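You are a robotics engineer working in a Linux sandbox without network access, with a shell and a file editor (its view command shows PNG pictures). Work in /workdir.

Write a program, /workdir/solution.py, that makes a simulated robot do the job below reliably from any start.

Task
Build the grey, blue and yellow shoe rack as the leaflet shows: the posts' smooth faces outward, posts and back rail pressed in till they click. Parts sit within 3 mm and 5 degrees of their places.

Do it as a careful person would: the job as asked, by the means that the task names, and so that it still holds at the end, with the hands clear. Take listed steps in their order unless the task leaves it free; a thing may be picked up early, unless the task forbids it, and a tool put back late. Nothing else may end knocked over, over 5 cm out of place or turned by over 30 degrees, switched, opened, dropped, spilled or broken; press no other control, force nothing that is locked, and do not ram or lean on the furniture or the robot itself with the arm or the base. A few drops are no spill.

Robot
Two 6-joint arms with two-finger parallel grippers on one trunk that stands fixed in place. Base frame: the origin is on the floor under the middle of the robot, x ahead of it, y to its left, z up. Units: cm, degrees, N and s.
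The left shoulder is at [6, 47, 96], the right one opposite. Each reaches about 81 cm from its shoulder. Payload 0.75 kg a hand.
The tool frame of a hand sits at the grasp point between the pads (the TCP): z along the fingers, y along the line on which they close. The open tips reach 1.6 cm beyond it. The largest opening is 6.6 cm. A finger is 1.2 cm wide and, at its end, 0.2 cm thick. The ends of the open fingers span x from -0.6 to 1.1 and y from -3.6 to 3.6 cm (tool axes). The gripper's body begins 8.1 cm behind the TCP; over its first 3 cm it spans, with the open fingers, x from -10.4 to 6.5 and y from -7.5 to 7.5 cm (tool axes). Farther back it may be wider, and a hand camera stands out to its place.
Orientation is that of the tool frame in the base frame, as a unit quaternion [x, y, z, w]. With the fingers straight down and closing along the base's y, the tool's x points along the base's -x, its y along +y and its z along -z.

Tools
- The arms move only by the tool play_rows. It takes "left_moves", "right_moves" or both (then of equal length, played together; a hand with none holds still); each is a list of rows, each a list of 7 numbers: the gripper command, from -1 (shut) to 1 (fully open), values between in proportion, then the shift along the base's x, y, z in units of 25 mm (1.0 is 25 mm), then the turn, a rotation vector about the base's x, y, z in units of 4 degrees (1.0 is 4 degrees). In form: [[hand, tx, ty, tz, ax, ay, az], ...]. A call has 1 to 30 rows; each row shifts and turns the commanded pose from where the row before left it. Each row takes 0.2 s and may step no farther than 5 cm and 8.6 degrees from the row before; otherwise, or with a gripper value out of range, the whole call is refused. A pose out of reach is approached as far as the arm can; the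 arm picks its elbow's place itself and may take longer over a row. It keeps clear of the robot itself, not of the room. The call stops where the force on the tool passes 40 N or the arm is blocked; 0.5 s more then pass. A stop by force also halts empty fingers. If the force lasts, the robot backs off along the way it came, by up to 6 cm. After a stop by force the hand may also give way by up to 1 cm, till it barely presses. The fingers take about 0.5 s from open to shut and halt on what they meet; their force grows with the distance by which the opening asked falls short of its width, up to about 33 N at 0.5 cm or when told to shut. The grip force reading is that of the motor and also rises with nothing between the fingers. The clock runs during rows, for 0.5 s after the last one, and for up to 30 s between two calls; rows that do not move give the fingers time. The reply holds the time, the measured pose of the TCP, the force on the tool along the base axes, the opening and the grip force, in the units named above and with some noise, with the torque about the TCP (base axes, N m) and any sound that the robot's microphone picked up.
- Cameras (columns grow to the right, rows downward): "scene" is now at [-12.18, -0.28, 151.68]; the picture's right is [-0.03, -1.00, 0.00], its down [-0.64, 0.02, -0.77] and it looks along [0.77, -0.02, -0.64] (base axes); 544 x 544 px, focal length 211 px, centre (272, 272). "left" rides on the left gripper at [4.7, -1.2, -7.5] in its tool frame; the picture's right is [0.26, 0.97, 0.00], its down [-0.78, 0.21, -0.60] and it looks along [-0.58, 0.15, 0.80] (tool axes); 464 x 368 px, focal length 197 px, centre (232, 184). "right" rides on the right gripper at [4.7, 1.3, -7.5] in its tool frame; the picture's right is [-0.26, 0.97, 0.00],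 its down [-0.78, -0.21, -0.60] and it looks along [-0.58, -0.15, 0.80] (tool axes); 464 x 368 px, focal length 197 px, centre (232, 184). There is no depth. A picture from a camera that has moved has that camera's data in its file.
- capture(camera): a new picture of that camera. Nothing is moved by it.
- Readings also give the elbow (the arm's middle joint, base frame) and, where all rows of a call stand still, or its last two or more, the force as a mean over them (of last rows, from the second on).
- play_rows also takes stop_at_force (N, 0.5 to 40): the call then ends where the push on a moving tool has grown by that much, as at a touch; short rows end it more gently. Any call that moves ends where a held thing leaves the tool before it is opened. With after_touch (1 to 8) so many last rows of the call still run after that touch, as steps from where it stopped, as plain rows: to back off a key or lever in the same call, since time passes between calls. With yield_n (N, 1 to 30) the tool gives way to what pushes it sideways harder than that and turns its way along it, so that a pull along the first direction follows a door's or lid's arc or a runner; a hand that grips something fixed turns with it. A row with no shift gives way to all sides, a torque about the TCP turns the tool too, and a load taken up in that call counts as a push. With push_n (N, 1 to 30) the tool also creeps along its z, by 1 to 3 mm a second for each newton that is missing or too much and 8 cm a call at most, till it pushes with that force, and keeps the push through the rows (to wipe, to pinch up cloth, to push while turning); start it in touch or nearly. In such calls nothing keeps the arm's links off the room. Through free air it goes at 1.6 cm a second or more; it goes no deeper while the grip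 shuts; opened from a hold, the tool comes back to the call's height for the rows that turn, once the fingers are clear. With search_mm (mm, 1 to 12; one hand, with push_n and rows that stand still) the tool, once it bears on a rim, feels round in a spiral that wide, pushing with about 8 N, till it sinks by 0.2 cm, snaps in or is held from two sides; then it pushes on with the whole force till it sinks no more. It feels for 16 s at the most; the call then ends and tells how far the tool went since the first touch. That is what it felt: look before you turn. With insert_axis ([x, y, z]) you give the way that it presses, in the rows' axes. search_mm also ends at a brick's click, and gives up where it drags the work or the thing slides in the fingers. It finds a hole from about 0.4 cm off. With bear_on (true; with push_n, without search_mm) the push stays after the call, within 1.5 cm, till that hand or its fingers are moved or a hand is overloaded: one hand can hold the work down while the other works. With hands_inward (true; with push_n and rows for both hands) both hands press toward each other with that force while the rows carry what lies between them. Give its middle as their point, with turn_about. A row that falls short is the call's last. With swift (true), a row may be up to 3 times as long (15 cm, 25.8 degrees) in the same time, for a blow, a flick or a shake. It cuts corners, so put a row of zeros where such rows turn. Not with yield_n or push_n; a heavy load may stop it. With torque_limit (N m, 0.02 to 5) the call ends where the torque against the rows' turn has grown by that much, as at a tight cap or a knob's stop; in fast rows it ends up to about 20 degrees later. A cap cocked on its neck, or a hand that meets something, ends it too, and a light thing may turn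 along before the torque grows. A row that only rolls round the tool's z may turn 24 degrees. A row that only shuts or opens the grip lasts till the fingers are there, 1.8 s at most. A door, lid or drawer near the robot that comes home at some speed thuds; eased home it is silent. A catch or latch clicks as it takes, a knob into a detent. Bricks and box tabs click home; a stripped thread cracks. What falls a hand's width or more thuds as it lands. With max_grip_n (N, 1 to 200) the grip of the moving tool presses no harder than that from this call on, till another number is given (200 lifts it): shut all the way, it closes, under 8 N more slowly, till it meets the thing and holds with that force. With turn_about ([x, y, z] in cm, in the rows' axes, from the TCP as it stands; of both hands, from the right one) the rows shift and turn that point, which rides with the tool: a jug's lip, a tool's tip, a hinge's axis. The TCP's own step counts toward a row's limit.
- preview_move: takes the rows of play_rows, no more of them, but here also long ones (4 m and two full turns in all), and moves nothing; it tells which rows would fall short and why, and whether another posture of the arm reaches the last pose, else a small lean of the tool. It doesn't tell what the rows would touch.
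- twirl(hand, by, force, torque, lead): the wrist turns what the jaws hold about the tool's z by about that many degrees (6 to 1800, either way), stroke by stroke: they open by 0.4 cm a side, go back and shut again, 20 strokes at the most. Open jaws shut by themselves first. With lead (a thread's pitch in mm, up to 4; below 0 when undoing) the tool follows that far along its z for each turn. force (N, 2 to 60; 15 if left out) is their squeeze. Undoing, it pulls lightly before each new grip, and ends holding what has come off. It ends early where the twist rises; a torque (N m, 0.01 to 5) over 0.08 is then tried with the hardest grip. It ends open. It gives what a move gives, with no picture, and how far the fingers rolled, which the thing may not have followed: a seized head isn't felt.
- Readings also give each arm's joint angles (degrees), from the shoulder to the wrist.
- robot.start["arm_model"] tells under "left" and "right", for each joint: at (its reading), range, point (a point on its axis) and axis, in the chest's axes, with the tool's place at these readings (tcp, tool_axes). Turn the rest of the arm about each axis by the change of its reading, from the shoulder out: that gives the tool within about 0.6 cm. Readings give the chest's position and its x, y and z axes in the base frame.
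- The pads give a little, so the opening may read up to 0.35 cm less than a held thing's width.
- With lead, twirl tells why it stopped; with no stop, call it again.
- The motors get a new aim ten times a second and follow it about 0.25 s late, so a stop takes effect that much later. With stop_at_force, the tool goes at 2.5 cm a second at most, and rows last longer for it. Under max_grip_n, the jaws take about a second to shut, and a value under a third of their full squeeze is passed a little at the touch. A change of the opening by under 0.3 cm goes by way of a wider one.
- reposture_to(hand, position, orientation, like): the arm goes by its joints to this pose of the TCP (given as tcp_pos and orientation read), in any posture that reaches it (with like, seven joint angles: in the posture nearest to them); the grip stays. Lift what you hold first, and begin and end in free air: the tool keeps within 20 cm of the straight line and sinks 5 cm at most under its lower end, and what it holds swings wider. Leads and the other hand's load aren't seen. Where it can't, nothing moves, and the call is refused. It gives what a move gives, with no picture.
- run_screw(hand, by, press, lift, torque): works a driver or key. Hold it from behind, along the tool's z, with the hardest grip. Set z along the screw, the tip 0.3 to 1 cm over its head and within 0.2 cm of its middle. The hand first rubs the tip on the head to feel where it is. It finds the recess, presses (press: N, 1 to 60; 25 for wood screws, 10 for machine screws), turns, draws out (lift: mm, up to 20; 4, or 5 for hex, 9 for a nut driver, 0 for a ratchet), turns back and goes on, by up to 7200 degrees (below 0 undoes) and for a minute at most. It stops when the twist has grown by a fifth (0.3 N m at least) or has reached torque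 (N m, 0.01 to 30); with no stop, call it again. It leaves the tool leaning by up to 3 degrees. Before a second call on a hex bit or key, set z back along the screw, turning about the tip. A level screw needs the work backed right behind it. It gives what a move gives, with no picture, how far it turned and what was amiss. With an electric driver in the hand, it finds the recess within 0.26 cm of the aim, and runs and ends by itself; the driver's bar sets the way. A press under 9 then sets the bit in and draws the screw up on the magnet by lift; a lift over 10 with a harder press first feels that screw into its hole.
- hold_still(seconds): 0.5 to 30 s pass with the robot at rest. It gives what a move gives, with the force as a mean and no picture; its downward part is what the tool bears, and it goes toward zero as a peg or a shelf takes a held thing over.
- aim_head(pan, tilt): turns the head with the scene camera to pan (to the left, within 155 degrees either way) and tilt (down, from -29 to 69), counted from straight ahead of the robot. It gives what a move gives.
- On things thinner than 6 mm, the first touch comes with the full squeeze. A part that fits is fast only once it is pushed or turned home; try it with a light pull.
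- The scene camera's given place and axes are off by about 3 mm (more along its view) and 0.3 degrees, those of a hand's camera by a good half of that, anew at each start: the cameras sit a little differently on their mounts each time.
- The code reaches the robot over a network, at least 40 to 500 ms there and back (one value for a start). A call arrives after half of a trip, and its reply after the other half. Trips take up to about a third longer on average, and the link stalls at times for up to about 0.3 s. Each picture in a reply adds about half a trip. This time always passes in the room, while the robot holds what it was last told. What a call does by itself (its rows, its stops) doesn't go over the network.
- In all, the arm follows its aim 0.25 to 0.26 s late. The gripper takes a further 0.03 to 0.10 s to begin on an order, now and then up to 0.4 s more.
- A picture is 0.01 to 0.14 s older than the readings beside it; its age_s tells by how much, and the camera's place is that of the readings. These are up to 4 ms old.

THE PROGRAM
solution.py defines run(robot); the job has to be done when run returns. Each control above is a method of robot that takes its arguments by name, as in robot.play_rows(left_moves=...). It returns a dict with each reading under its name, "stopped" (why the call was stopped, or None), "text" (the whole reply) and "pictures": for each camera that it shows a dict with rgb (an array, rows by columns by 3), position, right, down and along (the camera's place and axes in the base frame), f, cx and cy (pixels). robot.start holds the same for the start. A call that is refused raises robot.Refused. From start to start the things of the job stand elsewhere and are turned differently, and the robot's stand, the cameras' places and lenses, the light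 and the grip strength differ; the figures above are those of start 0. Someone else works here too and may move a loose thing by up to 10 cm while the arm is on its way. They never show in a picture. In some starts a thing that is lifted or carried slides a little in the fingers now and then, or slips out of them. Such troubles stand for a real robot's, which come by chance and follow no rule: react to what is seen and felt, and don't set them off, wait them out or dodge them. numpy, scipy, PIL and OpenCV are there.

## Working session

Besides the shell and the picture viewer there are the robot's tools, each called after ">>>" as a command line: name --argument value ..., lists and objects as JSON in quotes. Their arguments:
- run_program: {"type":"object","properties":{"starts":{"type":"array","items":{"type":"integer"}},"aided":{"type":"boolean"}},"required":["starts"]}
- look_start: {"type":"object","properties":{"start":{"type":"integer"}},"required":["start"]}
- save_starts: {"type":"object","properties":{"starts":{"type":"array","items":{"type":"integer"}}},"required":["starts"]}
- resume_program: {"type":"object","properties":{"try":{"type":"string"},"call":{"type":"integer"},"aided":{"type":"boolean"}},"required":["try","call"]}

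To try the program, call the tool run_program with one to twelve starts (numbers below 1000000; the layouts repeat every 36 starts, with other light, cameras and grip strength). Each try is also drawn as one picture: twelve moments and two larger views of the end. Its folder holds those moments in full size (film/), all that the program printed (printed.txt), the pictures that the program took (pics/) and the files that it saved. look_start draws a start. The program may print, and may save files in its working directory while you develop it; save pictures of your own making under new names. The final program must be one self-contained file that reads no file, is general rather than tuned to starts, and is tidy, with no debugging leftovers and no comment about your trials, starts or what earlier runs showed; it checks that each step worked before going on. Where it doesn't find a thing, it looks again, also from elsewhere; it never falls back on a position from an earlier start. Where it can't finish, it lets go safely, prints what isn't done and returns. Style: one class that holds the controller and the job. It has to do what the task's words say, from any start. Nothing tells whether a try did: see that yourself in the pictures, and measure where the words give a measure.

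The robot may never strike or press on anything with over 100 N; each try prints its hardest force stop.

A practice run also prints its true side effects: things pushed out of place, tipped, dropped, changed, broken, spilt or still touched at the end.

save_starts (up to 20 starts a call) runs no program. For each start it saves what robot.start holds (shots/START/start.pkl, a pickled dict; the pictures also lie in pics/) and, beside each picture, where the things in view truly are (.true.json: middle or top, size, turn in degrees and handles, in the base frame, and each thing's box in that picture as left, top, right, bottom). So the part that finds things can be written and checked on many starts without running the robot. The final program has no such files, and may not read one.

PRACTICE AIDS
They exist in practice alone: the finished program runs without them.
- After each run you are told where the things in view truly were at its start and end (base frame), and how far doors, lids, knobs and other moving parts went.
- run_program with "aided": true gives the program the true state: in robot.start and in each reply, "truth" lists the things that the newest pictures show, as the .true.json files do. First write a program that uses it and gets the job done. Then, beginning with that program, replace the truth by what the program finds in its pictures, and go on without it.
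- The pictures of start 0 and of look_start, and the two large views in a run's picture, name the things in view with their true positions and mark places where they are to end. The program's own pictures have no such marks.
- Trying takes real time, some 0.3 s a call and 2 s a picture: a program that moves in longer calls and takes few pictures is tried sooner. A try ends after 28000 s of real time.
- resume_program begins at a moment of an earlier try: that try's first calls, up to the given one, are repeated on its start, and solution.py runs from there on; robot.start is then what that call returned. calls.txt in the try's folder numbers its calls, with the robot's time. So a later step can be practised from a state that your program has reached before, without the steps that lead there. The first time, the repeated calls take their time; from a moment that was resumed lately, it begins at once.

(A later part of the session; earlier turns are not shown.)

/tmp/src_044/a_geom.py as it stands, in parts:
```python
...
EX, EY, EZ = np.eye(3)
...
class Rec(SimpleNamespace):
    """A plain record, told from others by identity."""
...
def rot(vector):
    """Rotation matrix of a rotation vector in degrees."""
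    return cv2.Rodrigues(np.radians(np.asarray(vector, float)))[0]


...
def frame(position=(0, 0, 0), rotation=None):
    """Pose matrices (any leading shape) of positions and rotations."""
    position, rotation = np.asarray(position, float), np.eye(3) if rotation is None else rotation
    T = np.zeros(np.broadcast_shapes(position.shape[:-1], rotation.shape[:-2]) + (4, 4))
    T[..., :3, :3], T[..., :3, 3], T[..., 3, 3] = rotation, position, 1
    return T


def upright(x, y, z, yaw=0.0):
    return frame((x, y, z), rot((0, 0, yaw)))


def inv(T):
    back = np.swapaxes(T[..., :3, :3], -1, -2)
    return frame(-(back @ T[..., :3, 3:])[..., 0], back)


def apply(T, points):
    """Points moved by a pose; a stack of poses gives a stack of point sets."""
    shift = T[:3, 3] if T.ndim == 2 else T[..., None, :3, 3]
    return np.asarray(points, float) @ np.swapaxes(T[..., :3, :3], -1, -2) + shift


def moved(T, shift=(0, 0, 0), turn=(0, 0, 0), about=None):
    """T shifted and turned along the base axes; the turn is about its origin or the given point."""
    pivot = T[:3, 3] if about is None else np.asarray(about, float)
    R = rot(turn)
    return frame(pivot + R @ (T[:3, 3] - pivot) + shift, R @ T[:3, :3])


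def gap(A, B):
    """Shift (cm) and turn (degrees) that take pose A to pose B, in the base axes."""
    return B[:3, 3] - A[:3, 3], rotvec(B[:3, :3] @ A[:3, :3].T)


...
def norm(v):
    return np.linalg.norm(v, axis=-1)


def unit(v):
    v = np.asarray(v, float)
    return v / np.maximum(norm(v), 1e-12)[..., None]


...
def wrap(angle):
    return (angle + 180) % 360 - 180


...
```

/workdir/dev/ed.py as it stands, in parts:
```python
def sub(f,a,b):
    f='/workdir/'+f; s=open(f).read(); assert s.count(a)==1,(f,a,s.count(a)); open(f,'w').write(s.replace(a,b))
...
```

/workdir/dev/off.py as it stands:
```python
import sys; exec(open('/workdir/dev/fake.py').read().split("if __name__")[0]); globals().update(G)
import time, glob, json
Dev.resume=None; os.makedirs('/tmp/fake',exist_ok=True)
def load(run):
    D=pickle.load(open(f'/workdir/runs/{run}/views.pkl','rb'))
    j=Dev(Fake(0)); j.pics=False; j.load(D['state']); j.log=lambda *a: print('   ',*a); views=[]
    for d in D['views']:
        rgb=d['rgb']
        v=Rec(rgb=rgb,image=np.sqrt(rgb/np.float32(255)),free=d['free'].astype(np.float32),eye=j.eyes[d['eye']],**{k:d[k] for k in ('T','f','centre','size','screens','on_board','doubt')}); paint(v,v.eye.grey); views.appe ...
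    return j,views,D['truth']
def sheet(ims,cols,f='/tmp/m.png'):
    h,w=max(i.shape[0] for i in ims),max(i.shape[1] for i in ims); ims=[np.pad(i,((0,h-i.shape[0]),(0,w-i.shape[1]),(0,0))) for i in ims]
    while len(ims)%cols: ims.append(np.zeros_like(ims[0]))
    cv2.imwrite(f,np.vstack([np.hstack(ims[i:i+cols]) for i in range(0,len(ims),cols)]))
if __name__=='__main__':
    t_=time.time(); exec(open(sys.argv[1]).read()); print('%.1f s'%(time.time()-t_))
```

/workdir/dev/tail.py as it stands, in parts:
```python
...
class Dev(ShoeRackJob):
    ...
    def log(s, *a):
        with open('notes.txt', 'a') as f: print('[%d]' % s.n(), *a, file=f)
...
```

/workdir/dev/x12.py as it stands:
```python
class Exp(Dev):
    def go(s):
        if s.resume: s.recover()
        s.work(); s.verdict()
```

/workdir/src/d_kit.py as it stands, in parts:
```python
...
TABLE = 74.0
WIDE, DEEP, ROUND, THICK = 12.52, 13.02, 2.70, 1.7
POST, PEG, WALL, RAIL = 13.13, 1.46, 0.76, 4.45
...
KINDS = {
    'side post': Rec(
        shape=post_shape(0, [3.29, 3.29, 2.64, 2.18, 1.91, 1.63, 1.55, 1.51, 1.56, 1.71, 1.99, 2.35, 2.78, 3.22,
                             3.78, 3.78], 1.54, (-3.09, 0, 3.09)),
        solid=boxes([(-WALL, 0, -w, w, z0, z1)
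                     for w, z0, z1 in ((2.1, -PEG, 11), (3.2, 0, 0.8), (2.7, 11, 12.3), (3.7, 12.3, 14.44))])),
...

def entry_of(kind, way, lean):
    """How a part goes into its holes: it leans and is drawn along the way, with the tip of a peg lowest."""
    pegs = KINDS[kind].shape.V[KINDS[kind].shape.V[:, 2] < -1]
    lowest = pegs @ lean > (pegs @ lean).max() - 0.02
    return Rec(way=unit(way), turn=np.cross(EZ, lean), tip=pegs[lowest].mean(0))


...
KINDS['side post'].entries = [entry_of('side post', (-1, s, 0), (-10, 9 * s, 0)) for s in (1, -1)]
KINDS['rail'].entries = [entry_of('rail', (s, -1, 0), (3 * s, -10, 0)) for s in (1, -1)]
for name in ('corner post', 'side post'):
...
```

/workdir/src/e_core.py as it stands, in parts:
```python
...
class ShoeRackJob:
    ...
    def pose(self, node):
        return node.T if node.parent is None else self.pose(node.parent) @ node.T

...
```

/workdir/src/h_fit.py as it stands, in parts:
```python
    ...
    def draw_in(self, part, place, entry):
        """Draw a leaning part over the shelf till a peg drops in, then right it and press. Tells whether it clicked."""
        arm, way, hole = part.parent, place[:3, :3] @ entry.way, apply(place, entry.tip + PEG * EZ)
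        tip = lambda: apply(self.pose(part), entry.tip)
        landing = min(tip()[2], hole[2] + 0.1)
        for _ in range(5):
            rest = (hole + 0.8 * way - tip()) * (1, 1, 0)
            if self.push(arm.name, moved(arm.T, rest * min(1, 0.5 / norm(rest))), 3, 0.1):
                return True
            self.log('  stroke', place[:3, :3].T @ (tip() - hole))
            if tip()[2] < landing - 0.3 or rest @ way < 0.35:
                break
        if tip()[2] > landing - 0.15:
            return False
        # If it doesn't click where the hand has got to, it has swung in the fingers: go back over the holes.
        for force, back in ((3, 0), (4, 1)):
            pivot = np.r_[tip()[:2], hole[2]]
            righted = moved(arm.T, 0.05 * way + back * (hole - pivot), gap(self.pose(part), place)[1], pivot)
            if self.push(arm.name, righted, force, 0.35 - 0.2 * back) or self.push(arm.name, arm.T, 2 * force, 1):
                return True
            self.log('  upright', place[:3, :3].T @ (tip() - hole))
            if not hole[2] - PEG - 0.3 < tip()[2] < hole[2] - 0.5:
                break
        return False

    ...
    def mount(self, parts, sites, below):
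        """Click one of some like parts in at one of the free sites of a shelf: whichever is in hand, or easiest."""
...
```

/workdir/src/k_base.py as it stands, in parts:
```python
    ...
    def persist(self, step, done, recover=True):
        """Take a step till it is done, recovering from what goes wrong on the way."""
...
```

```bash
cd /workdir; sed -i "3s#.*#import glob as _g; G={}; exec(compile(''.join(open(f).read() for f in sorted(_g.glob('/workdir/src/*.py'))+['/workdir/dev/tail.py','/workdir/dev/x12.py']),'solution.py','exec'),G)#" dev/fake.py; sed -n 1,5p dev/fake.py; python3 dev/off.py /tmp/st2.py 2>&1 | head -150
```

```text
"""kinematic dry run with stale pictures: catches coding errors before using the simulator"""
import sys,pickle,json,numpy as np,os
import glob as _g; G={}; exec(compile(''.join(open(f).read() for f in sorted(_g.glob('/workdir/src/*.py'))+['/workdir/dev/tail.py','/workdir/dev/x12.py']),'solution.py','exec'),G)
Rot=G['Rotation']
class Fake:
s/037_10 l 4 -0.7 5[-.2 -.4 2.3] t10 y+0 | 7[.1 -.4 1.4] t9 y+0 | 18[.1 .1 .0] t0 y+0*
s/037_13 l 4 -0.7 5[-.2 -.2 2.3] t10 y+0 | 7[.2 -.1 2.2] t9 y+0 | 7[.1 -.4 1.2] t9 y+1 | 18[.1 .0 .8] t4 y+1 | 3[.1 .0 .8] t4 y+1 | 8[.3 -.1 .8] t4 y+0 | 3[.3 -.1 .8] t4 y+0
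s/037_13 l 4 -0.6 5[.0 -.3 2.4] t10 y+0 | 8[.3 -.5 1.7] t10 y+0 | 18[.2 .0 .8] t4 y+0 | 3[.3 .0 .8] t4 y+0 | 9[.2 -.1 .8] t4 y+0 | 3[.2 -.1 .8] t4 y+0
s/037_15 r 0 0.5 5[.0 -.2 2.3] t11 y+0 | 7[.0 -.4 .5] t10 y+0 | 17[.1 .0 .0] t0 y-1*
s/037_16 r -5 0.7 5[.1 -.2 2.4] t10 y+0 | 7[.5 -.7 1.6] t9 y-1 | 16[.4 -.1 1.4] t0 y+0 | 3[.4 -.1 1.4] t1 y+0
s/037_16 r -4 0.8 5[-.2 -.1 2.2] t11 y+1 | 8[.2 -.3 .7] t10 y+0 | 18[.0 .1 .0] t0 y+0*
s/037_17 r -4 0.7 6[.2 -.3 2.2] t9 y-1 | 8[.2 -.3 1.4] t9 y+0 | 18[.1 .1 .0] t0 y-1*
s/037_20 l 4 -0.7 6[-.2 -.2 2.3] t10 y+0 | 7[.2 -.3 1.6] t9 y+0 | 18[.0 .1 .0] t0 y+0*
s/037_22 l 4 -0.7 6[-.3 -.4 1.9] t10 y+1 | 8[.1 -.3 1.6] t10 y+0 | 18[.1 .1 .0] t0 y+0*
s/037_23 r -0 0.5 5[-.1 -.4 2.1] t11 y+1 | 8[.3 -.6 .9] t10 y+1 | 16[.3 -.2 .8] t4 y+1 | 3[.3 -.2 .8] t4 y+1
s/037_23 r -0 0.6 6[-.1 -.3 2.2] t11 y+1 | 7[.3 -.6 1.0] t10 y+1 | 17[.3 -.1 .8] t4 y+0 | 3[.3 -.1 .8] t4 y+0 | 6[.0 .1 .0] t0 y+0*
ns/037_3 r 0 0.2 5[.1 -.2 2.3] t11 y+0 | 8[-.2 -.4 1.2] t11 y+0 | 18[.0 .0 .0] t0 y+0*
ns/037_7 r 0 0.3 5[.3 -.1 2.2] t8 y-1 | 7[-.2 -.4 1.8] t7 y-1 | 17[-.2 .0 .9] t4 y-1 | 3[-.2 .0 .8] t5 y-1 | 7[-.1 -.1 .8] t5 y-1 | 3[-.1 -.1 .8] t5 y-1
ns/037_7 r 0 0.3 6[.0 -.5 2.0] t10 y+0 | 8[-.2 -.3 .9] t9 y+0 | 18[-.1 .1 .0] t0 y+1*
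ns/037_8 l 0 -0.4 6[-.2 -.1 2.2] t11 y+0 | 8[.3 -.6 1.2] t11 y+0 | 18[.0 .0 .0] t0 y-1 | 3[.0 .1 .0] t1 y+0 | 9[.1 .0 .0] t0 y+0 | 3[.1 .0 .0] t0 y+0
ns/037_8 l 0 -0.4 5[.0 -.2 2.1] t11 y+0 | 7[.2 -.4 1.8] t11 y+0 | 17[.1 .0 .0] t0 y+0 | 3[.1 .0 .0] t0 y+0 | 7[.1 .1 .0] t0 y+0 | 3[.1 .1 .0] t0 y+0
ns/037_9 l 4 -0.5 5[-.2 -.3 2.3] t11 y+1 | 8[.1 -.5 1.2] t10 y+1 | 18[.0 .1 .0] t0 y+0*
s/038_24 r -0 0.5 5[.2 -.2 2.3] t10 y-1 | 8[-.2 -.4 1.2] t10 y+0 | 17[.0 .0 .0] t0 y+0*
s/038_27 r 0 0.5 4[.1 -.3 2.3] t11 y+0 | 8[.0 -.4 .4] t10 y+0 | 18[.0 .1 .0] t0 y+0*
s/038_28 l 4 -0.7 4[-.1 -.3 2.3] t10 y+0 | 7[.4 -.5 2.0] t10 y+0 | 8[.1 -.4 .8] t9 y+1 | 17[-.1 .0 .0] t0 y+0*
s/038_30 r 0 0.5 5[-.1 -.3 2.1] t10 y+0 | 8[.0 -.4 .5] t9 y+0 | 17[.0 .1 .0] t0 y+0*
s/038_31 r 0 0.5 6[-.1 -.2 2.2] t12 y+0 | 7[.2 -.5 .9] t11 y+0 | 17[.0 .0 .0] t0 y+0*
s/038_33 r -4 0.7 5[-.1 -.2 2.2] t11 y+0 | 7[.3 -.4 .9] t11 y+0 | 18[.0 .0 .0] t0 y+0*
s/038_34 l 0 -0.5 5[-.1 -.2 2.3] t10 y+0 | 7[.4 -.4 1.3] t10 y+0 | 18[.1 .1 .0] t0 y+0*
s/038_35 l 4 -0.7 5[-.1 -.3 2.3] t10 y+1 | 8[.3 -.5 2.0] t10 y+1 | 17[.1 .1 .0] t0 y+0*
s/038_36 r -4 0.7 5[.0 .0 2.1] t11 y+1 | 7[.2 -.4 1.6] t10 y+0 | 16[.0 .1 .1] t1 y+0 | 3[.0 .0 .0] t0 y+0*
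s/038_50 l 0 -0.5 4[-.1 -.3 1.8] t9 y+0 | 7[.1 -.3 .4] t9 y+0 | 18[.1 .0 .0] t0 y+0*
s/038_53 l -0 -0.3 5[-.1 -.2 2.5] t12 y+0 | 8[.2 -.5 1.3] t11 y+0 | 18[.1 .0 .0] t0 y+0*
s/038_59 r -0 0.2 5[.1 -.3 2.2] t10 y+0 | 7[-.2 -.3 1.1] t10 y-1 | 18[.1 .0 .0] t0 y+0*
044_1010 l 4 -0.7 6[-.1 -.2 2.3] t11 y+0 | 7[.1 -.3 1.4] t10 y-1 | 18[.0 .1 .0] t0 y+0*
044_1014 l -4 -0.4 5[-.1 -.4 2.3] t11 y+0 | 8[.1 -.5 1.0] t11 y+1 | 18[-.1 .1 .0] t0 y+1*
044_1026 r 0 0.2 6[-.1 -.5 2.1] t10 y+0 | 7[-.2 -.5 1.0] t10 y-1 | 17[-.3 -.1 .8] t4 y+0 | 3[-.3 .0 .8] t4 y+0 | 7[-.2 -.1 .8] t4 y+0 | 3[-.2 -.1 .8] t4 y+0
044_1026 r 0 0.2 4[-.2 -.1 1.8] t10 y+1 | 8[-.1 -.3 .5] t10 y+0 | 18[.0 .1 .0] t0 y+0*
044_1031 r -0 0.3 5[-.1 -.2 2.3] t10 y+1 | 8[-.1 -.4 1.2] t10 y+0 | 18[.1 .1 .0] t0 y+0*
044_1032 r 0 0.5 5[-.1 -.3 2.0] t11 y+1 | 7[.2 -.5 .9] t10 y+1 | 17[.2 -.1 .8] t4 y+0 | 3[.2 -.1 .8] t4 y+0
044_1032 r -0 0.6 5[.0 -.3 2.2] t11 y-1 | 7[.2 -.4 .8] t11 y+0 | 17[.0 .1 .0] t0 y+0*
044_1039 r -0 0.5 5[-.2 -.1 2.3] t10 y+0 | 8[.1 -.5 .9] t10 y+2 | 17[.2 -.1 .8] t4 y+0 | 3[.2 -.1 .8] t4 y+0
044_1039 r -0 0.6 6[-.1 -.3 2.2] t10 y+0 | 7[.1 -.6 1.0] t10 y+1 | 17[.2 -.1 .8] t4 y+0 | 3[.2 -.1 .8] t4 y+0
044_1040 l 4 -0.7 6[-.2 -.1 2.2] t10 y+1 | 8[.2 -.4 1.1] t10 y+0 | 18[.0 .0 .0] t0 y+0*
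044_1041 r -4 0.7 4[.0 -.3 2.4] t10 y+0 | 8[.2 -.6 1.3] t9 y+0 | 16[.2 -.1 .8] t4 y+1 | 3[.1 .0 .8] t4 y+1
044_1041 r -4 0.8 5[-.2 -.3 2.1] t10 y+0 | 7[.1 -.5 .8] t10 y+1 | 17[.0 .1 .0] t0 y+1*
044_1042 l 0 -0.5 6[-.1 -.1 2.2] t10 y+0 | 7[.2 -.3 1.3] t10 y+0 | 18[.0 .1 .0] t0 y+0*
046_1032 r -0 0.5 6[.1 -.1 2.3] t10 y+1 | 8[-.1 -.3 .6] t10 y+0 | 17[.1 .1 .0] t0 y+0*
046_1035 r 1 0.5 5[-.1 .0 2.3] t10 y+1 | 7[-.2 -.5 .9] t9 y+0 | 17[-.2 -.1 .8] t4 y+0 | 3[-.2 .0 .8] t4 y+0 | 7[-.2 .0 .8] t4 y+0 | 3[-.1 .0 .8] t4 y+0
046_1035 r 1 0.4 5[-.1 -.2 2.2] t10 y+1 | 7[-.2 -.3 .5] t9 y+0 | 18[.1 .1 .0] t0 y+0*
046_1037 l 4 -0.7 6[-.3 -.3 2.2] t10 y+1 | 8[-.2 -.3 2.1] t9 y+1 | 8[.1 -.5 .8] t10 y+0 | 18[.0 .0 .0] t0 y+0*
046_1042 l -8 -0.5 5[.1 -.1 2.3] t10 y+0 | 7[.2 -.2 1.6] t9 y+0 | 17[.1 .1 .1] t1 y+0 | 3[.0 .0 .0] t0 y+0*
046_1043 l 4 -0.7 5[-.2 -.1 2.2] t10 y+1 | 7[.1 -.4 1.2] t11 y+0 | 18[.0 .1 .0] t0 y+0*
046_1051 r 0 0.3 6[.1 -.5 2.3] t11 y-1 | 7[-.1 -.5 1.1] t11 y+0 | 18[.1 .1 .0] t0 y+0*
046_1052 l -0 -0.5 6[.1 -.4 2.1] t11 y+1 | 7[.3 -.4 1.1] t11 y+0 | 17[.1 .0 .0] t0 y+0*
046_1053 r 0 0.5 6[.0 -.4 2.0] t10 y+0 | 7[-.1 -.4 .7] t10 y+0 | 17[.1 .0 .0] t0 y+0*
046_1059 r -0 0.5 4[.1 -.3 2.3] t11 y+0 | 7[-.2 -.4 1.7] t10 y+0 | 18[.0 .0 .0] t0 y+0*
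046_1060 l 4 -0.7 6[-.3 -.4 2.3] t10 y+1 | 8[.2 -.4 1.7] t9 y+0 | 17[.2 -.1 .8] t4 y+0 | 3[.2 .0 .8] t4 y+0 | 8[.1 .0 .8] t4 y+1 | 3[.0 .0 .8] t4 y+1
046_1060 l 4 -0.6 5[-.3 -.4 2.2] t10 y+1 | 7[.1 -.4 1.0] t10 y+1 | 17[.1 -.1 .8] t4 y+1 | 3[.1 -.1 .8] t4 y+1 | 8[.3 -.1 .8] t4 y+0 | 3[.3 -.1 .8] t4 y+0
050_1070 l 4 -0.8 6[-.2 -.3 2.0] t10 y+0 | 8[.0 -.3 .9] t10 y+1 | 18[.1 .1 .0] t0 y-1*
050_1074 r -0 0.3 6[.2 -.3 2.2] t10 y-1 | 7[-.1 -.5 1.3] t10 y-1 | 18[.0 .0 .0] t0 y+0*
050_1075 r -0 0.5 5[-.1 -.3 2.2] t10 y+0 | 7[.2 -.4 .8] t10 y+0 | 17[.0 .0 .0] t0 y+0*
050_1077 l -0 -0.5 5[.0 -.2 2.2] t10 y+0 | 7[.2 -.2 1.5] t10 y-1 | 17[.1 .1 .0] t0 y-1*
050_1080 r -4 0.7 5[.0 -.3 2.2] t10 y+0 | 7[.2 -.5 1.0] t10 y+1 | 17[.1 -.1 .9] t3 y+1 | 3[.2 .0 .6] t3 y+0 | 5[.2 .0 .1] t1 y+0 | 3[.0 .0 .0] t0 y+1*
050_1081 l 4 -0.5 6[-.1 -.3 2.2] t10 y+0 | 7[.3 -.4 1.7] t9 y+0 | 17[.3 -.1 .8] t4 y+0 | 3[.3 -.1 .8] t4 y+0 | 9[.2 -.1 .8] t4 y+0 | 3[.3 -.1 .8] t4 y+0
050_1081 l 4 -0.5 5[-.2 .0 2.4] t11 y+0 | 8[.2 -.1 2.0] t10 y+0 | 18[.0 .1 .0] t0 y+0*
050_1082 l 4 -0.7 5[-.3 -.1 2.3] t11 y+1 | 8[-.2 -.1 1.5] t10 y+0 | 18[.0 .0 .0] t0 y+1*
050_1084 l 4 -0.5 5[.0 -.3 2.2] t10 y+0 | 7[.3 -.3 1.5] t9 y+0 | 17[-.1 .1 .0] t0 y+1*
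050_1085 l 0 -0.5 3[-.2 -.1 2.2] t11 y+1 | 8[.2 -.2 1.9] t11 y+0 | 17[.1 -.1 .9] t3 y+1 | 3[.1 -.1 .8] t4 y+1 | 9[.2 -.1 .8] t4 y+0 | 3[.2 -.1 .8] t4 y+0
050_1085 l 1 -0.4 5[.0 -.3 2.5] t18 y-2 | 7[.4 -.4 1.8] t18 y-2 | 18[.3 .0 .9] t7 y-2 | 3[.3 .0 .9] t7 y-2 | 8[.2 .1 .8] t6 y-2 | 3[.2 .1 .8] t6 y-2
050_1086 l -0 -0.3 5[-.2 -.2 2.2] t10 y+1 | 8[.1 -.4 1.6] t9 y+1 | 17[.0 .1 .0] t0 y+0*
050_1093 l 4 -0.4 5[-.1 -.3 2.3] t10 y+0 | 7[.3 -.5 1.8] t9 y+0 | 17[.3 .0 .8] t4 y+0 | 3[.3 .0 .8] t4 y+0 | 8[.2 .0 .8] t4 y+0 | 3[.2 .0 .8] t4 y+0
050_1093 r -0 0.5 5[.0 -.2 2.2] t11 y+1 | 8[.3 -.6 .9] t10 y+1 | 17[.3 .0 .8] t4 y+1 | 3[.3 .0 .8] t4 y+1
7.7 s
```

```bash
cd /workdir; cp -r src /tmp/src_050; cat > /tmp/e.py <<'E'
exec(open('/workdir/dev/ed.py').read())
sub('src/d_kit.py','''def entry_of(kind, way, lean):
    """How a part goes into its holes: it leans and is drawn along the way, with the tip of a peg lowest."""
    pegs = KINDS[kind].shape.V[KINDS[kind].shape.V[:, 2] < -1]
    lowest = pegs @ lean > (pegs @ lean).max() - 0.02
    return Rec(way=unit(way), turn=np.cross(EZ, lean), tip=pegs[lowest].mean(0))
''','''def entry_of(kind, way, lean, lag=0):
    """How a part goes into its holes: it leans and is drawn along the way, with the tip of a peg lowest. The far end
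    of a long part lags by some degrees, and is swept into its own hole next."""
    pegs = KINDS[kind].shape.V[KINDS[kind].shape.V[:, 2] < -1]
    lowest = pegs @ lean > (pegs @ lean).max() - 0.02
    return Rec(way=unit(way), turn=np.cross(EZ, lean) - lag * EZ, tip=pegs[lowest].mean(0),
               sweeps=[rot((-lean[1], 0, 0.7 * lag))] if lag else [])
''')
sub('src/d_kit.py',"(3 * s, -10, 0)) for s","(3 * s, -10, 0), 1.5 * s) for s")
sub('src/h_fit.py','''            return False
        # If it doesn't click''','''            return False
        for sweep in entry.sweeps:
            turn = gap(self.pose(part), place @ frame(rotation=sweep))[1]
            if self.push(arm.name, moved(arm.T, 0.05 * way, turn, np.r_[tip()[:2], hole[2]]), 3, 0.2):
                return True
        # If it doesn't click''')
E
python3 /tmp/e.py; cat > dev/x16.py <<'E'
class Exp(Dev):
    pics = deep = False
    def rel(s):
        T = s.robot.truth; sh = [t for t in T if t['name'] == 'grey rack shelf']; q = [t for t in T if t['name'] == 'yellow back rail']
        if not (sh and q): return '?'
        rel = apply(inv(upright(*sh[0]['centre'], sh[0]['yaw'])), q[0]['centre']) - (0, 11.08, 2.38)
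        return '%s t%d y%+d' % (np.round(rel, 1).tolist(), q[0]['tilt'], wrap(q[0]['yaw'] - sh[0]['yaw']))
    def push(s, hand, T, force, step):
        r = super().push(hand, T, force, step); s.trace.append(s.rel() + '*' * r); return r
    trace = []
    def draw_in(s, part, place, entry):
        s.trace = [s.rel()]; s.count = getattr(s, 'count', 0) + 1
        if s.count >= 5:
            r = super().draw_in(part, place, entry)
        else:
            r = False
            arm, way, hole = part.parent, place[:3, :3] @ entry.way, apply(place, entry.tip + PEG * EZ)
            tip = lambda: apply(s.pose(part), entry.tip)
            landing = min(tip()[2], hole[2] + 0.1)
            for _ in range(5):
                rest = (hole + 0.8 * way - tip()) * (1, 1, 0)
                s.push(arm.name, moved(arm.T, rest * min(1, 0.5 / norm(rest))), 3, 0.1)
                if tip()[2] < landing - 0.3 or rest @ way < 0.35: break
            if tip()[2] <= landing - 0.15:
                for sweep in entry.sweeps:
                    turn = gap(s.pose(part), place @ frame(rotation=sweep))[1]; s.trace.append('S')
                    r = s.push(arm.name, moved(arm.T, 0.05 * way, turn, np.r_[tip()[:2], hole[2]]), 3, 0.2)
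        s.log('RAIL', part.parent.name, '%+d' % np.sign(entry.way[0]), ' | '.join(s.trace).replace(', ', ' ').replace('0.', '.'))
        return r
    def go(s):
        s.persist(s.survey, lambda: s.unseen == TABLE, recover=False)
        s.persist(s.place_base, lambda: s.base.fitted)
        rail = s.things['yellow rail']
        s.robot.cap = 260
        s.persist(lambda: s.mount([rail], [frame((0, DEEP, 0))], s.base), lambda: rail.fitted)
E
dev/mk.sh dev/x16.py; python3 dev/plan.py "
for n in range(36):
    import glob
    r=sorted(glob.glob('/workdir/runs/03[78]_start%d'%n))
    if r:
        t=open(r[0]+'/notes.txt').read(); import re
        print(n, re.search(r'\[(\d+)\] MARK mount',t)[1], end='; ')
"
```

```text
3 34; 7 100; 8 185; 9 164; 10 100; 13 95; 15 142; 16 142; 17 76; 20 62; 22 73; 23 40; 24 87; 27 93; 28 81; 30 53; 31 62; 33 113; 34 94; 35 72; 0.0 s
```

>>> run_program --starts '[3,23,30,20]' --aided true

```text
start 3: the program ran to its end; ended at 507 s after 260 calls; force stops 0; side effects: gr rail is still touched; picture: runs/051_start3/film.png
truly, at the start (base frame, cm): grey rack shelf middle [45.0, -10.0, 75.7], turned 84.0 degrees; grey corner post middle [34.1, -32.2, 83.1], turned -89.0 degrees; grey corner post middle [34.3, -41.2, 83.1], turned -89.0 degrees; grey side post middle [34.1, 9.6, 83.1], turned -89.0 degrees; grey side post middle [33.9, 18.6, 83.1], turned -89.0 degrees; blue rack shelf middle [40.2, 28.9, 88.0], turned 1.0 degrees; blue corner post middle [45.1, -32.0, 83.1], turned -89.0 degrees; blue corner post middle [45.3, -41.0, 83.1], turned -89.0 degrees; blue side post middle [45.1, 9.9, 83.1], turned -89.0 degrees; blue side post middle [44.9, 18.9, 83.1], turned -89.0 degrees; yellow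 rack shelf middle [42.1, -52.1, 88.0], turned 1.0 degrees; yellow back rail middle [55.9, -37.8, 77.9], turned -89.0 degrees; rack parts board middle [45.1, -11.5, 76.9], turned -89.0 degrees; green football shirt middle [39.6, 44.7, 77.0], its own corners (two of the hem, then the upper outer ends) [[36.1, 45.8, 74.1], [37.1, 51.6, 74.2], [35.2, 47.9, 76.3], [43.1, 44.7, 74.1]], the middle of its top edge [43.0, 51.1, 74.2], 21% lying open
truly, at the end (base frame, cm): grey rack shelf middle [45.4, -5.7, 75.7], turned 88.0 degrees; grey corner post middle [34.1, -32.1, 83.1], turned -89.0 degrees; grey corner post middle [34.3, -41.1, 83.1], turned -89.0 degrees; grey side post middle [34.2, 9.7, 83.1], turned -89.0 degrees; grey side post middle [34.0, 18.7, 83.1], turned -89.0 degrees; blue rack shelf middle [40.3, 29.0, 88.0], turned 1.0 degrees; blue corner post middle [45.1, -31.9, 83.1], turned -89.0 degrees; blue corner post middle [45.3, -40.9, 83.1], turned -89.0 degrees; blue side post middle [45.2, 10.0, 83.1], turned -89.0 degrees; blue side post middle [45.0, 18.9, 83.1], turned -89.0 degrees; yellow rack shelf middle [42.1, -52.0, 88.0], turned 1.0 degrees; yellow back rail middle [34.1, -5.0, 81.8], turned 86.0 degrees; rack parts board middle [45.2, -11.4, 76.9], turned -89.0 degrees; green football shirt middle [39.6, 44.7, 77.0], its own corners (two of the hem, then the upper outer ends) [[36.1, 45.8, 74.1], [37.1, 51.6, 74.2], [35.2, 47.9, 76.3], [43.1, 44.7, 74.1]], the middle of its top edge [43.0, 51.1, 74.2], 21% lying open; shoe rack leaflet middle [77.9, 17.0, 87.3], turned -89.0 degrees
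Trying again, since the yellow rail does not go in.
Trying again, since the yellow rail does not go in.
KeyError: 'too many calls'
cpu 16 s, 260 calls, time 506

start 23: the program ran to its end; ended at 557 s after 260 calls; force stops 0; side effects: gr rail is still touched; picture: runs/051_start23/film.png
truly, at the start (base frame, cm): grey rack shelf middle [54.0, -9.4, 75.7], turned 92.0 degrees; grey corner post middle [33.9, -32.4, 83.1], turned -90.0 degrees; grey corner post middle [33.9, -41.4, 83.1], turned -90.0 degrees; grey side post middle [35.0, 9.4, 83.1], turned -90.0 degrees; grey side post middle [35.0, 18.4, 83.1], turned -90.0 degrees; blue rack shelf middle [41.5, 28.5, 88.0], turned 0.0 degrees; blue corner post middle [44.9, -32.4, 83.1], turned -90.0 degrees; blue corner post middle [26.4, -44.4, 75.9], turned 0.0 degrees; blue side post middle [46.0, 9.4, 83.1], turned -90.0 degrees; blue side post middle [46.0, 18.4, 83.1], turned -90.0 degrees; yellow rack shelf middle [41.5, -52.5, 88.0], turned 0.0 degrees; yellow back rail middle [55.7, -38.5, 77.9], turned -90.0 degrees; rack parts board middle [45.5, -12.0, 76.9], turned -90.0 degrees
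truly, at the end (base frame, cm): grey rack shelf middle [44.4, -7.2, 75.7], turned 97.0 degrees; grey corner post middle [33.7, -32.4, 83.1], turned -90.0 degrees; grey corner post middle [33.7, -41.4, 83.1], turned -90.0 degrees; grey side post middle [34.9, 9.4, 83.1], turned -90.0 degrees; grey side post middle [34.9, 18.4, 83.1], turned -90.0 degrees; blue rack shelf middle [41.5, 28.5, 88.0], turned 0.0 degrees; blue corner post middle [44.7, -32.5, 83.1], turned -90.0 degrees; blue corner post middle [25.8, -44.4, 75.9], turned 0.0 degrees; blue side post middle [45.9, 9.3, 83.1], turned -90.0 degrees; blue side post middle [45.9, 18.3, 83.1], turned -90.0 degrees; yellow rack shelf middle [41.1, -52.5, 88.0], turned 0.0 degrees; yellow back rail middle [33.6, -8.6, 81.5], turned 95.0 degrees; rack parts board middle [45.3, -12.0, 76.9], turned -90.0 degrees; green football shirt middle [39.6, 44.7, 77.0], its own corners (two of the hem, then the upper outer ends) [[36.1, 45.8, 74.1], [37.1, 51.6, 74.2], [35.2, 47.9, 76.3], [43.1, 44.7, 74.1]], the middle of its top edge [43.0, 51.1, 74.2], 21% lying open
Trying again, since the yellow rail does not go in.
Trying again, since the yellow rail does not go in.
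KeyError: 'too many calls'
cpu 20 s, 260 calls, time 557

start 30: the program ran to its end; ended at 586 s after 260 calls; force stops 0; side effects: gr rail is still touched; picture: runs/051_start30/film.png
truly, at the start (base frame, cm): grey rack shelf middle [41.2, -8.6, 75.7], turned 90.0 degrees; grey corner post middle [36.6, -30.5, 83.1], turned -89.0 degrees; grey corner post middle [36.8, -39.5, 83.1], turned -89.0 degrees; grey side post middle [36.7, 11.3, 83.1], turned -89.0 degrees; grey side post middle [36.5, 20.3, 83.1], turned -89.0 degrees; blue rack shelf middle [42.7, 30.6, 88.0], turned 1.0 degrees; blue corner post middle [42.6, -19.9, 78.5], turned 14.0 degrees; blue corner post middle [47.8, -39.2, 83.1], turned -89.0 degrees; blue side post middle [47.7, 11.6, 83.1], turned -89.0 degrees; blue side post middle [47.5, 20.6, 83.1], turned -89.0 degrees; yellow rack shelf middle [44.7, -50.4, 88.0], turned 1.0 degrees; yellow back rail middle [58.5, -36.0, 77.9], turned -89.0 degrees; rack parts board middle [47.7, -9.8, 76.9], turned -89.0 degrees; green football shirt middle [39.6, 44.7, 77.0], its own corners (two of the hem, then the upper outer ends) [[36.1, 45.8, 74.1], [37.1, 51.6, 74.2], [35.2, 47.9, 76.3], [43.1, 44.7, 74.1]], the middle of its top edge [43.0, 51.0, 74.2], 21% lying open
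truly, at the end (base frame, cm): grey rack shelf middle [44.4, -4.8, 75.7], turned 94.0 degrees; grey corner post middle [35.7, -30.5, 83.1], turned -89.0 degrees; grey corner post middle [35.8, -39.5, 83.1], turned -89.0 degrees; grey side post middle [36.3, 11.3, 83.1], turned -89.0 degrees; grey side post middle [36.2, 20.3, 83.1], turned -89.0 degrees; blue rack shelf middle [42.6, 30.5, 88.0], turned 1.0 degrees; blue corner post middle [47.3, -69.4, 75.9], turned 88.0 degrees; blue corner post middle [46.8, -39.4, 83.1], turned -90.0 degrees; blue side post middle [47.3, 11.4, 83.1], turned -89.0 degrees; blue side post middle [47.2, 20.4, 83.1], turned -89.0 degrees; yellow rack shelf middle [43.5, -50.5, 88.0], turned 1.0 degrees; yellow back rail middle [33.6, -5.4, 78.6], turned 94.0 degrees; rack parts board middle [47.1, -9.9, 76.9], turned -89.0 degrees; green football shirt middle [39.6, 44.7, 77.0], its own corners (two of the hem, then the upper outer ends) [[36.1, 45.8, 74.1], [37.1, 51.6, 74.2], [35.2, 47.9, 76.3], [43.1, 44.7, 74.1]], the middle of its top edge [43.0, 51.0, 74.2], 21% lying open; shoe rack leaflet middle [82.6, 15.8, 87.3], turned -95.0 degrees
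Trying again, since the yellow rail does not go in.
Trying again, since the yellow rail does not go in.
KeyError: 'too many calls'
cpu 25 s, 260 calls, time 586

start 20: the program ran to its end; ended at 538 s after 260 calls; force stops 0; side effects: gr rail is still touched; picture: runs/051_start20/film.png
truly, at the start (base frame, cm): grey rack shelf middle [41.3, -8.3, 75.7], turned 91.0 degrees; grey corner post middle [35.1, -29.3, 83.1], turned -92.0 degrees; grey corner post middle [34.8, -38.3, 83.1], turned -92.0 degrees; grey side post middle [37.6, 12.4, 83.1], turned -92.0 degrees; grey side post middle [37.9, 21.4, 83.1], turned -92.0 degrees; blue rack shelf middle [44.7, 31.3, 88.0], turned -2.0 degrees; blue corner post middle [43.0, -23.6, 76.8], turned -90.0 degrees; blue corner post middle [46.5, -39.0, 78.5], turned 12.0 degrees; blue side post middle [48.6, 12.1, 83.1], turned -92.0 degrees; blue side post middle [48.9, 21.1, 83.1], turned -92.0 degrees; yellow rack shelf middle [42.0, -49.6, 88.0], turned -2.0 degrees; yellow back rail middle [63.8, -40.2, 76.7], turned 92.0 degrees; rack parts board middle [47.3, -9.3, 76.9], turned -92.0 degrees
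truly, at the end (base frame, cm): grey rack shelf middle [45.1, -3.1, 75.7], turned 90.0 degrees; grey corner post middle [35.1, -29.3, 83.1], turned -92.0 degrees; grey corner post middle [34.8, -38.3, 83.1], turned -92.0 degrees; grey side post middle [37.6, 12.4, 83.1], turned -92.0 degrees; grey side post middle [37.9, 21.4, 83.1], turned -92.0 degrees; blue rack shelf middle [44.7, 31.3, 88.0], turned -2.0 degrees; blue corner post middle [46.5, -39.0, 78.5], turned 12.0 degrees; blue side post middle [48.9, 21.1, 83.1], turned -92.0 degrees; yellow rack shelf middle [42.0, -49.6, 88.0], turned -2.0 degrees; yellow back rail middle [34.1, -3.3, 82.3], turned 90.0 degrees; rack parts board middle [47.4, -9.3, 76.9], turned -92.0 degrees
Trying again, since the right hand has missed the blue corner post 1.
Trying again, since the right hand has missed the blue corner post 1.
Trying again, since the yellow rail does not go in.
Trying again, since the yellow rail does not go in.
KeyError: 'too many calls'
cpu 38 s, 260 calls, time 538
```

```bash
cd /workdir; for r in runs/051_*; do echo $r; grep -E "RAIL|landed" $r/notes.txt | cut -c1-200; done
```

```text
runs/051_start20
[114] landed 0 [-0.08 -0.17 -0.  ]
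[116] RAIL left +1 [-.3 .0 2.3] t10 y-1 | [-.1 -.1 1.6] t9 y-1 | S | [-.0 -.3 .2] t8 y+0
[123] landed 1 [-0.04  0.13  0.  ]
[125] RAIL left +1 [-.1 .2 2.4] t10 y-2 | [-.3 -.1 1.8] t9 y-2 | S | [-.8 -.4 1.4] t10 y-1
[132] landed 2 [-0.33 -0.09 -0.  ]
[134] RAIL left +1 [-.5 .0 2.8] t10 y-1 | [-.4 -.2 2.1] t9 y+0 | S | [.1 -.3 .3] t8 y+0
[142] landed 3 [0.13 0.07 0.  ]
[144] RAIL left +1 [.1 -.8 2.2] t9 y-1 | [.2 -1.0 1.8] t9 y-1 | S | [-.5 -1.7 1.6] t8 y+0
[151] landed 4 [0.21 0.03 0.  ]
[157] RAIL left +1 [.1 -.4 2.1] t10 y+0 | [.3 -.6 1.0] t10 y+1 | [.3 -.7 1.0] t9 y+2 | [.1 -.3 .8] t4 y+2 | [.1 -.3 .8] t4 y+2 | [.2 -.3 .8] t4 y+2 | [.2 -.3 .8] t4 y+2
[163] landed 5 [ 0.08 -0.02  0.  ]
[169] RAIL left +1 [.1 -.1 2.1] t9 y-1 | [.2 -.1 1.4] t9 y-1 | [.1 -.2 .2] t7 y+0 | [-.1 .0 .0] t1 y+0 | [-.1 .0 .0] t1 y+0 | [-.0 .1 .0] t1 y+0 | [-.0 .1 .0] t1 y+0
[184] landed 0 [-0.15  0.01 -0.  ]
[190] RAIL left +1 [-.2 .1 2.5] t11 y-1 | [.3 -.2 1.4] t10 y-1 | [.1 -.2 .2] t8 y+0 | [-.0 .0 .0] t0 y+0 | [-.0 .0 .0] t0 y+0 | [.1 .0 .0] t1 y+0 | [.1 .1 .0] t1 y+0
[197] landed 1 [ 0.01 -0.01  0.  ]
[203] RAIL left +1 [.1 .0 2.3] t11 y-2 | [-.0 -.3 1.8] t10 y-2 | [.1 -.3 .4] t9 y+0 | [-.1 .0 .0] t0 y+0 | [-.1 .0 .0] t0 y+0 | [.1 .1 .0] t0 y+0 | [-.0 .1 .0] t0 y+0
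[209] landed 2 [0.05 0.   0.  ]
[215] RAIL left +1 [-.1 -.1 2.3] t11 y-2 | [-.0 -.3 1.6] t10 y+0 | [.2 -.4 .4] t10 y+0 | [-.0 .0 .0] t0 y+0 | [-.0 .0 .0] t0 y+0 | [.1 .1 .0] t0 y+0 | [.1 .1 .0] t0 y+0
[224] landed 3 [-0.04  0.07 -0.  ]
[230] RAIL left +1 [-.1 -.2 2.3] t12 y-1 | [-.2 -.6 2.1] t11 y+0 | [-.1 -.3 .5] t10 y+0 | [-.0 .0 .0] t0 y+0 | [-.0 .0 .0] t0 y+0 | [-.0 .1 .0] t0 y+0 | [-.0 .1 .0] t0 y+0
[236] landed 4 [ 0.05  0.1  -0.  ]
[242] RAIL left +1 [-.1 -.2 2.4] t11 y-1 | [.1 -.3 .8] t10 y+0 | [-.0 -.3 .4] t9 y+0 | [.1 .0 .0] t0 y+0 | [.1 .0 .0] t0 y+0 | [-.0 .1 .0] t0 y+1 | [-.0 .1 .0] t0 y+1
[249] landed 5 [-0.08  0.06 -0.  ]
[255] RAIL left +1 [-.1 -.2 2.4] t11 y-1 | [-.2 -.5 1.8] t9 y-1 | [-.1 -.3 .4] t9 y+0 | [-.0 .0 .0] t0 y+0 | [-.0 .0 .0] t0 y+0 | [-.1 .0 .0] t0 y+1 | [-.1 .0 .0] t0 y+1
runs/051_start23
[61] landed 0 [-0.03 -0.06  0.  ]
[63] RAIL right +1 [-.1 .0 2.2] t9 y-1 | [.2 -.1 1.0] t9 y-1 | S | [.1 -.1 .1] t4 y+0
[70] landed 1 [-0.02  0.06 -0.  ]
[72] RAIL right +1 [-.0 .1 2.1] t10 y-2 | [.2 -.2 1.0] t10 y-1 | S | [-.0 -.1 .2] t6 y+0
[79] landed 2 [-0.13  0.14 -0.  ]
[81] RAIL right +1 [-.2 .1 2.2] t10 y-1 | [.1 -.3 1.0] t10 y+0 | S | [-.0 -.2 .2] t6 y+0
[89] landed 3 [ 0.08 -0.08  0.  ]
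[91] RAIL right +1 [-.0 -.1 2.1] t10 y-1 | [.1 -.3 1.0] t10 y+0 | S | [-.0 -.2 .2] t7 y+0
[98] landed 4 [ 0.08  0.06 -0.  ]
[104] RAIL right +1 [-.1 .0 2.3] t10 y-2 | [.1 -.2 1.0] t10 y+0 | [.2 -.2 .2] t7 y+0 | [.1 .0 .0] t0 y+0 | [.1 .0 .0] t0 y+0 | [-.0 .1 .0] t1 y+0 | [-.0 .1 .0] t1 y+0
[111] landed 5 [ 0.01 -0.13  0.  ]
[117] RAIL right +1 [-.1 -.1 2.3] t11 y-1 | [.1 -.3 1.1] t11 y+0 | [-.0 -.3 .4] t9 y+0 | [.1 .0 .0] t0 y+0 | [.1 .0 .0] t0 y+0 | [-.0 .1 .0] t0 y+0 | [-.0 .1 .0] t0 y+0
[131] landed 0 [ 0.08  0.   -0.  ]
[137] RAIL right +1 [-.0 .1 2.3] t11 y-1 | [.1 -.2 1.1] t10 y+0 | [.2 -.3 .3] t8 y+0 | [.1 .0 .0] t0 y+0 | [.1 .0 .0] t0 y+0 | [-.0 .1 .0] t0 y+0 | [-.0 .1 .0] t0 y+0
[144] landed 1 [-0.03 -0.14  0.  ]
[150] RAIL right +1 [-.1 -.1 2.2] t9 y-2 | [.1 -.1 1.0] t9 y-1 | [-.0 -.2 .2] t7 y+0 | [-.0 .0 .0] t1 y+0 | [-.0 .0 .0] t1 y+0 | [.1 .2 .0] t2 y-1 | [.1 .2 .0] t2 y-1
[157] landed 2 [-0.14 -0.15  0.  ]
[163] RAIL right +1 [-.1 -.1 2.4] t9 y-2 | [.2 -.1 1.0] t8 y-1 | [.1 -.2 .2] t7 y+0 | [.1 .1 .0] t1 y+0 | [.1 .1 .0] t1 y+0 | [-.0 .2 .1] t2 y+0 | [-.0 .2 .1] t2 y+0
[170] landed 3 [ 0.21  0.19 -0.  ]
[176] RAIL right +1 [-.0 .1 2.1] t9 y-1 | [.3 -.2 1.0] t9 y-1 | [.1 -.2 .2] t6 y+0 | [.1 .1 .1] t2 y+0 | [.1 .1 .1] t2 y+0 | [-.0 .1 .1] t3 y+0 | [-.0 .1 .1] t3 y+0
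[183] landed 4 [-0.05 -0.08  0.  ]
[189] RAIL right +1 [-.0 .1 2.2] t10 y-2 | [.2 -.1 1.1] t10 y-1 | [.0 -.2 .3] t8 y+0 | [.1 .1 .0] t0 y+0 | [.1 .1 .0] t0 y+0 | [-.0 .2 .0] t1 y+0 | [-.0 .2 .0] t1 y+0
[195] landed 5 [ 0.12 -0.01  0.  ]
[201] RAIL right +1 [-.0 .1 2.3] t11 y-1 | [.2 -.2 1.5] t10 y-1 | [.0 -.3 .4] t9 y+0 | [.2 -.0 .0] t0 y+0 | [.2 -.0 .0] t0 y+0 | [-.0 .1 .0] t0 y+0 | [-.0 .1 .0] t0 y+0
[238] landed 0 [-0.18 -0.02  0.  ]
[244] RAIL right +1 [-.3 .0 2.1] t10 y-1 | [.0 -.1 1.1] t11 y-1 | [-.0 -.1 .2] t6 y+1 | [.1 .1 .0] t0 y+0 | [.1 .1 .0] t0 y+0 | [-.1 .2 .0] t0 y+0 | [-.1 .2 .0] t0 y+0
[251] landed 1 [ 0.16  0.17 -0.  ]
[257] RAIL right +1 [-.0 .1 2.1] t11 y-1 | [.1 -.1 1.3] t11 y-1 | [.0 -.2 .2] t7 y+0 | [-.0 -.0 .0] t0 y+0 | [-.0 -.0 .0] t0 y+0 | [.1 .2 .0] t0 y+0 | [.1 .2 .0] t0 y+0
runs/051_start3
[73] landed 0 [ 0.19 -0.07  0.  ]
[75] RAIL right +1 [.2 .1 2.4] t11 y-2 | [.2 -.2 1.4] t11 y-1 | S | [.0 -.1 .2] t7 y+0
[82] landed 1 [-0.27  0.13 -0.  ]
[84] RAIL right +1 [-.3 .2 2.3] t11 y+0 | [.0 -.3 1.4] t11 y-1 | S | [.0 -.3 .2] t8 y+0
[90] landed 2 [-0.01 -0.08  0.  ]
[92] RAIL right +1 [.0 .1 2.2] t11 y-1 | [.2 -.4 1.3] t12 y-1 | S | [-.1 -.2 .2] t7 y+1
[101] landed 3 [ 0.07  0.05 -0.  ]
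[103] RAIL right +1 [.0 .2 2.2] t11 y-1 | [.1 -.3 1.4] t11 y-1 | S | [.1 -.4 .4] t9 y+0
[109] landed 4 [0.12 0.   0.  ]
[115] RAIL right +1 [-.2 -.3 2.2] t10 y+0 | [.2 -.3 .8] t10 y+0 | [.2 -.3 .2] t7 y+0 | [.1 .0 .0] t0 y+0 | [.1 .0 .0] t0 y+0 | [.1 .1 .0] t0 y-1 | [.1 .1 .0] t0 y-1
[122] landed 5 [ 0.04  0.07 -0.  ]
[128] RAIL right +1 [-.1 .0 2.2] t10 y-1 | [.1 -.3 1.0] t10 y+0 | [-.0 -.2 .2] t6 y+0 | [-.0 .0 .0] t0 y+0 | [-.0 -.1 .0] t0 y+0 | [-.0 .0 .0] t0 y+0 | [-.0 .0 .0] t0 y+0
[142] landed 0 [-0.06  0.01 -0.  ]
[148] RAIL right +1 [-.2 .2 2.2] t11 y-2 | [.2 -.1 1.1] t10 y-1 | [.1 -.2 .2] t7 y+0 | [.1 .0 .0] t0 y+0 | [-.0 .0 .0] t0 y+0 | [.1 .0 .0] t0 y+0 | [-.0 .0 .0] t0 y+0
[154] landed 1 [ 0.04 -0.08  0.  ]
[160] RAIL right +1 [-.0 .0 2.3] t11 y-1 | [.1 -.3 1.1] t11 y-1 | [-.0 -.2 .2] t7 y+0 | [-.0 .0 .0] t0 y+0 | [-.0 .0 .0] t0 y+0 | [-.0 .0 .0] t0 y+0 | [-.0 .0 .0] t0 y+0
[167] landed 2 [ 0.04 -0.11  0.  ]
[173] RAIL right +1 [-.1 .0 2.1] t10 y-1 | [.0 -.3 1.0] t11 y+0 | [.1 -.3 .3] t8 y+0 | [.1 .0 .0] t0 y+0 | [.1 .0 .0] t0 y+0 | [-.0 .0 .0] t0 y+0 | [.1 .0 .0] t0 y+0
[180] landed 3 [ 0.03  0.05 -0.  ]
[186] RAIL right +1 [-.1 .1 2.2] t11 y-1 | [.1 -.1 1.1] t10 y-1 | [.1 -.2 .3] t8 y+0 | [-.0 .0 .0] t0 y+0 | [-.0 .0 .0] t0 y+0 | [-.0 .0 .0] t0 y+0 | [-.0 .0 .0] t0 y+0
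[192] landed 4 [-0.15  0.08 -0.  ]
[198] RAIL right +1 [-.1 .1 2.4] t10 y-2 | [.1 -.1 1.0] t9 y-1 | [.1 -.2 .2] t6 y+0 | [.1 .0 .0] t0 y+0 | [.1 .0 .0] t0 y+0 | [.1 .0 .0] t1 y+0 | [.1 .0 .0] t1 y+0
[205] landed 5 [ 0.06  0.12 -0.  ]
[211] RAIL right +1 [-.1 .1 2.4] t9 y-2 | [.2 -.1 1.3] t9 y-1 | [.1 -.2 .4] t8 y+0 | [.1 -.1 .0] t0 y+0 | [.1 .0 .0] t0 y+0 | [.1 .0 .0] t1 y-1 | [.1 .0 .0] t1 y-1
[251] landed 0 [ 0.23 -0.15  0.  ]
[257] RAIL right +1 [.1 .0 2.3] t10 y-2 | [.1 -.4 1.3] t10 y+0 | [.1 -.3 .4] t8 y+0 | [.0 .0 .0] t0 y+0 | [.0 .0 .0] t0 y+0 | [.0 .0 .0] t1 y+0 | [.0 .0 .0] t1 y+0
runs/051_start30
[76] landed 0 [ 0.05  0.   -0.  ]
[78] RAIL right +1 [.1 .0 2.3] t11 y-1 | [.2 -.2 1.3] t11 y-1 | S | [.1 -.2 .2] t8 y+0
[85] landed 1 [-0.17 -0.16  0.  ]
[87] RAIL right +1 [-.2 .0 2.2] t10 y-2 | [.2 -.1 1.2] t11 y-2 | S | [.1 -.3 .2] t8 y+0
[94] landed 2 [ 0.06 -0.02 -0.  ]
[96] RAIL right +1 [.1 .1 2.1] t11 y-1 | [.2 -.3 1.0] t11 y-1 | S | [.1 -.3 .2] t8 y+0
[104] landed 3 [ 0.01 -0.02  0.  ]
[106] RAIL right +1 [-.0 .1 2.2] t11 y-1 | [.2 -.2 1.1] t11 y-1 | S | [.1 -.3 .3] t8 y+0
[113] landed 4 [ 0.18 -0.14  0.  ]
[119] RAIL right +1 [.2 .0 2.2] t12 y-2 | [.2 -.3 1.1] t12 y+0 | [-.0 -.3 .4] t9 y+0 | [.2 .0 .0] t0 y+0 | [.2 .0 .0] t0 y+0 | [-.1 .1 .0] t0 y+0 | [-.1 .1 .0] t0 y+0
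[126] landed 5 [ 0.05  0.22 -0.  ]
[132] RAIL right +1 [.1 .2 2.2] t12 y-1 | [.2 -.1 1.6] t12 y-1 | [-.0 -.3 .4] t9 y+0 | [.1 .0 .0] t0 y+0 | [.1 .0 .0] t0 y+0 | [-.0 .1 .0] t0 y+0 | [-.0 .1 .0] t0 y+0
[147] landed 0 [ 0.25  0.02 -0.  ]
[153] RAIL right +1 [.2 .0 2.2] t11 y-1 | [-.0 -.4 1.1] t11 y+0 | [.1 -.2 .3] t9 y+0 | [-.0 .0 .0] t0 y+0 | [-.0 .0 .0] t0 y+0 | [-.1 .1 .0] t0 y+0 | [-.1 .1 .0] t0 y+0
[160] landed 1 [-0.22  0.17 -0.  ]
[166] RAIL right +1 [-.3 -.1 2.2] t10 y-1 | [.1 -.2 1.1] t11 y-1 | [.2 -.2 .2] t6 y+0 | [-.0 .0 .0] t0 y+0 | [-.0 .0 .0] t0 y+0 | [-.1 .1 .0] t0 y+0 | [-.1 .1 .0] t0 y+0
[172] landed 2 [ 0.04 -0.29  0.  ]
[178] RAIL right +1 [.2 -.3 2.3] t9 y-2 | [.2 -.2 1.0] t10 y-1 | [-.0 -.2 .2] t6 y+0 | [-.0 .0 .0] t1 y+0 | [-.0 .0 .0] t1 y+0 | [-.1 .1 .0] t1 y+0 | [-.1 .1 .0] t1 y+0
[186] landed 3 [ 0.01  0.05 -0.  ]
[192] RAIL right +1 [.2 .0 2.2] t10 y-2 | [.2 -.3 1.0] t10 y+0 | [.1 -.2 .2] t6 y+0 | [.1 .0 .0] t0 y+0 | [.1 .0 .0] t0 y+0 | [-.1 .0 .0] t1 y+0 | [-.1 .0 .0] t1 y+0
[199] landed 4 [ 0.01 -0.2   0.  ]
[205] RAIL right +1 [.1 .0 2.2] t11 y-2 | [.2 -.2 1.1] t11 y+0 | [.2 -.3 .3] t9 y+0 | [-.0 .0 .0] t0 y+0 | [-.0 .0 .0] t0 y+0 | [-.1 .1 .0] t0 y+0 | [-.1 .2 .0] t0 y+0
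[212] landed 5 [ 0.16  0.03 -0.  ]
[218] RAIL right +1 [.1 .1 2.2] t11 y-1 | [.1 -.2 1.5] t11 y+0 | [.1 -.4 .4] t9 y+0 | [-.0 .0 .0] t0 y+0 | [-.0 .0 .0] t0 y+0 | [-.0 .0 .0] t0 y+0 | [-.0 .0 .0] t0 y+0
[258] landed 0 [ 0.09  0.19 -0.  ]
```

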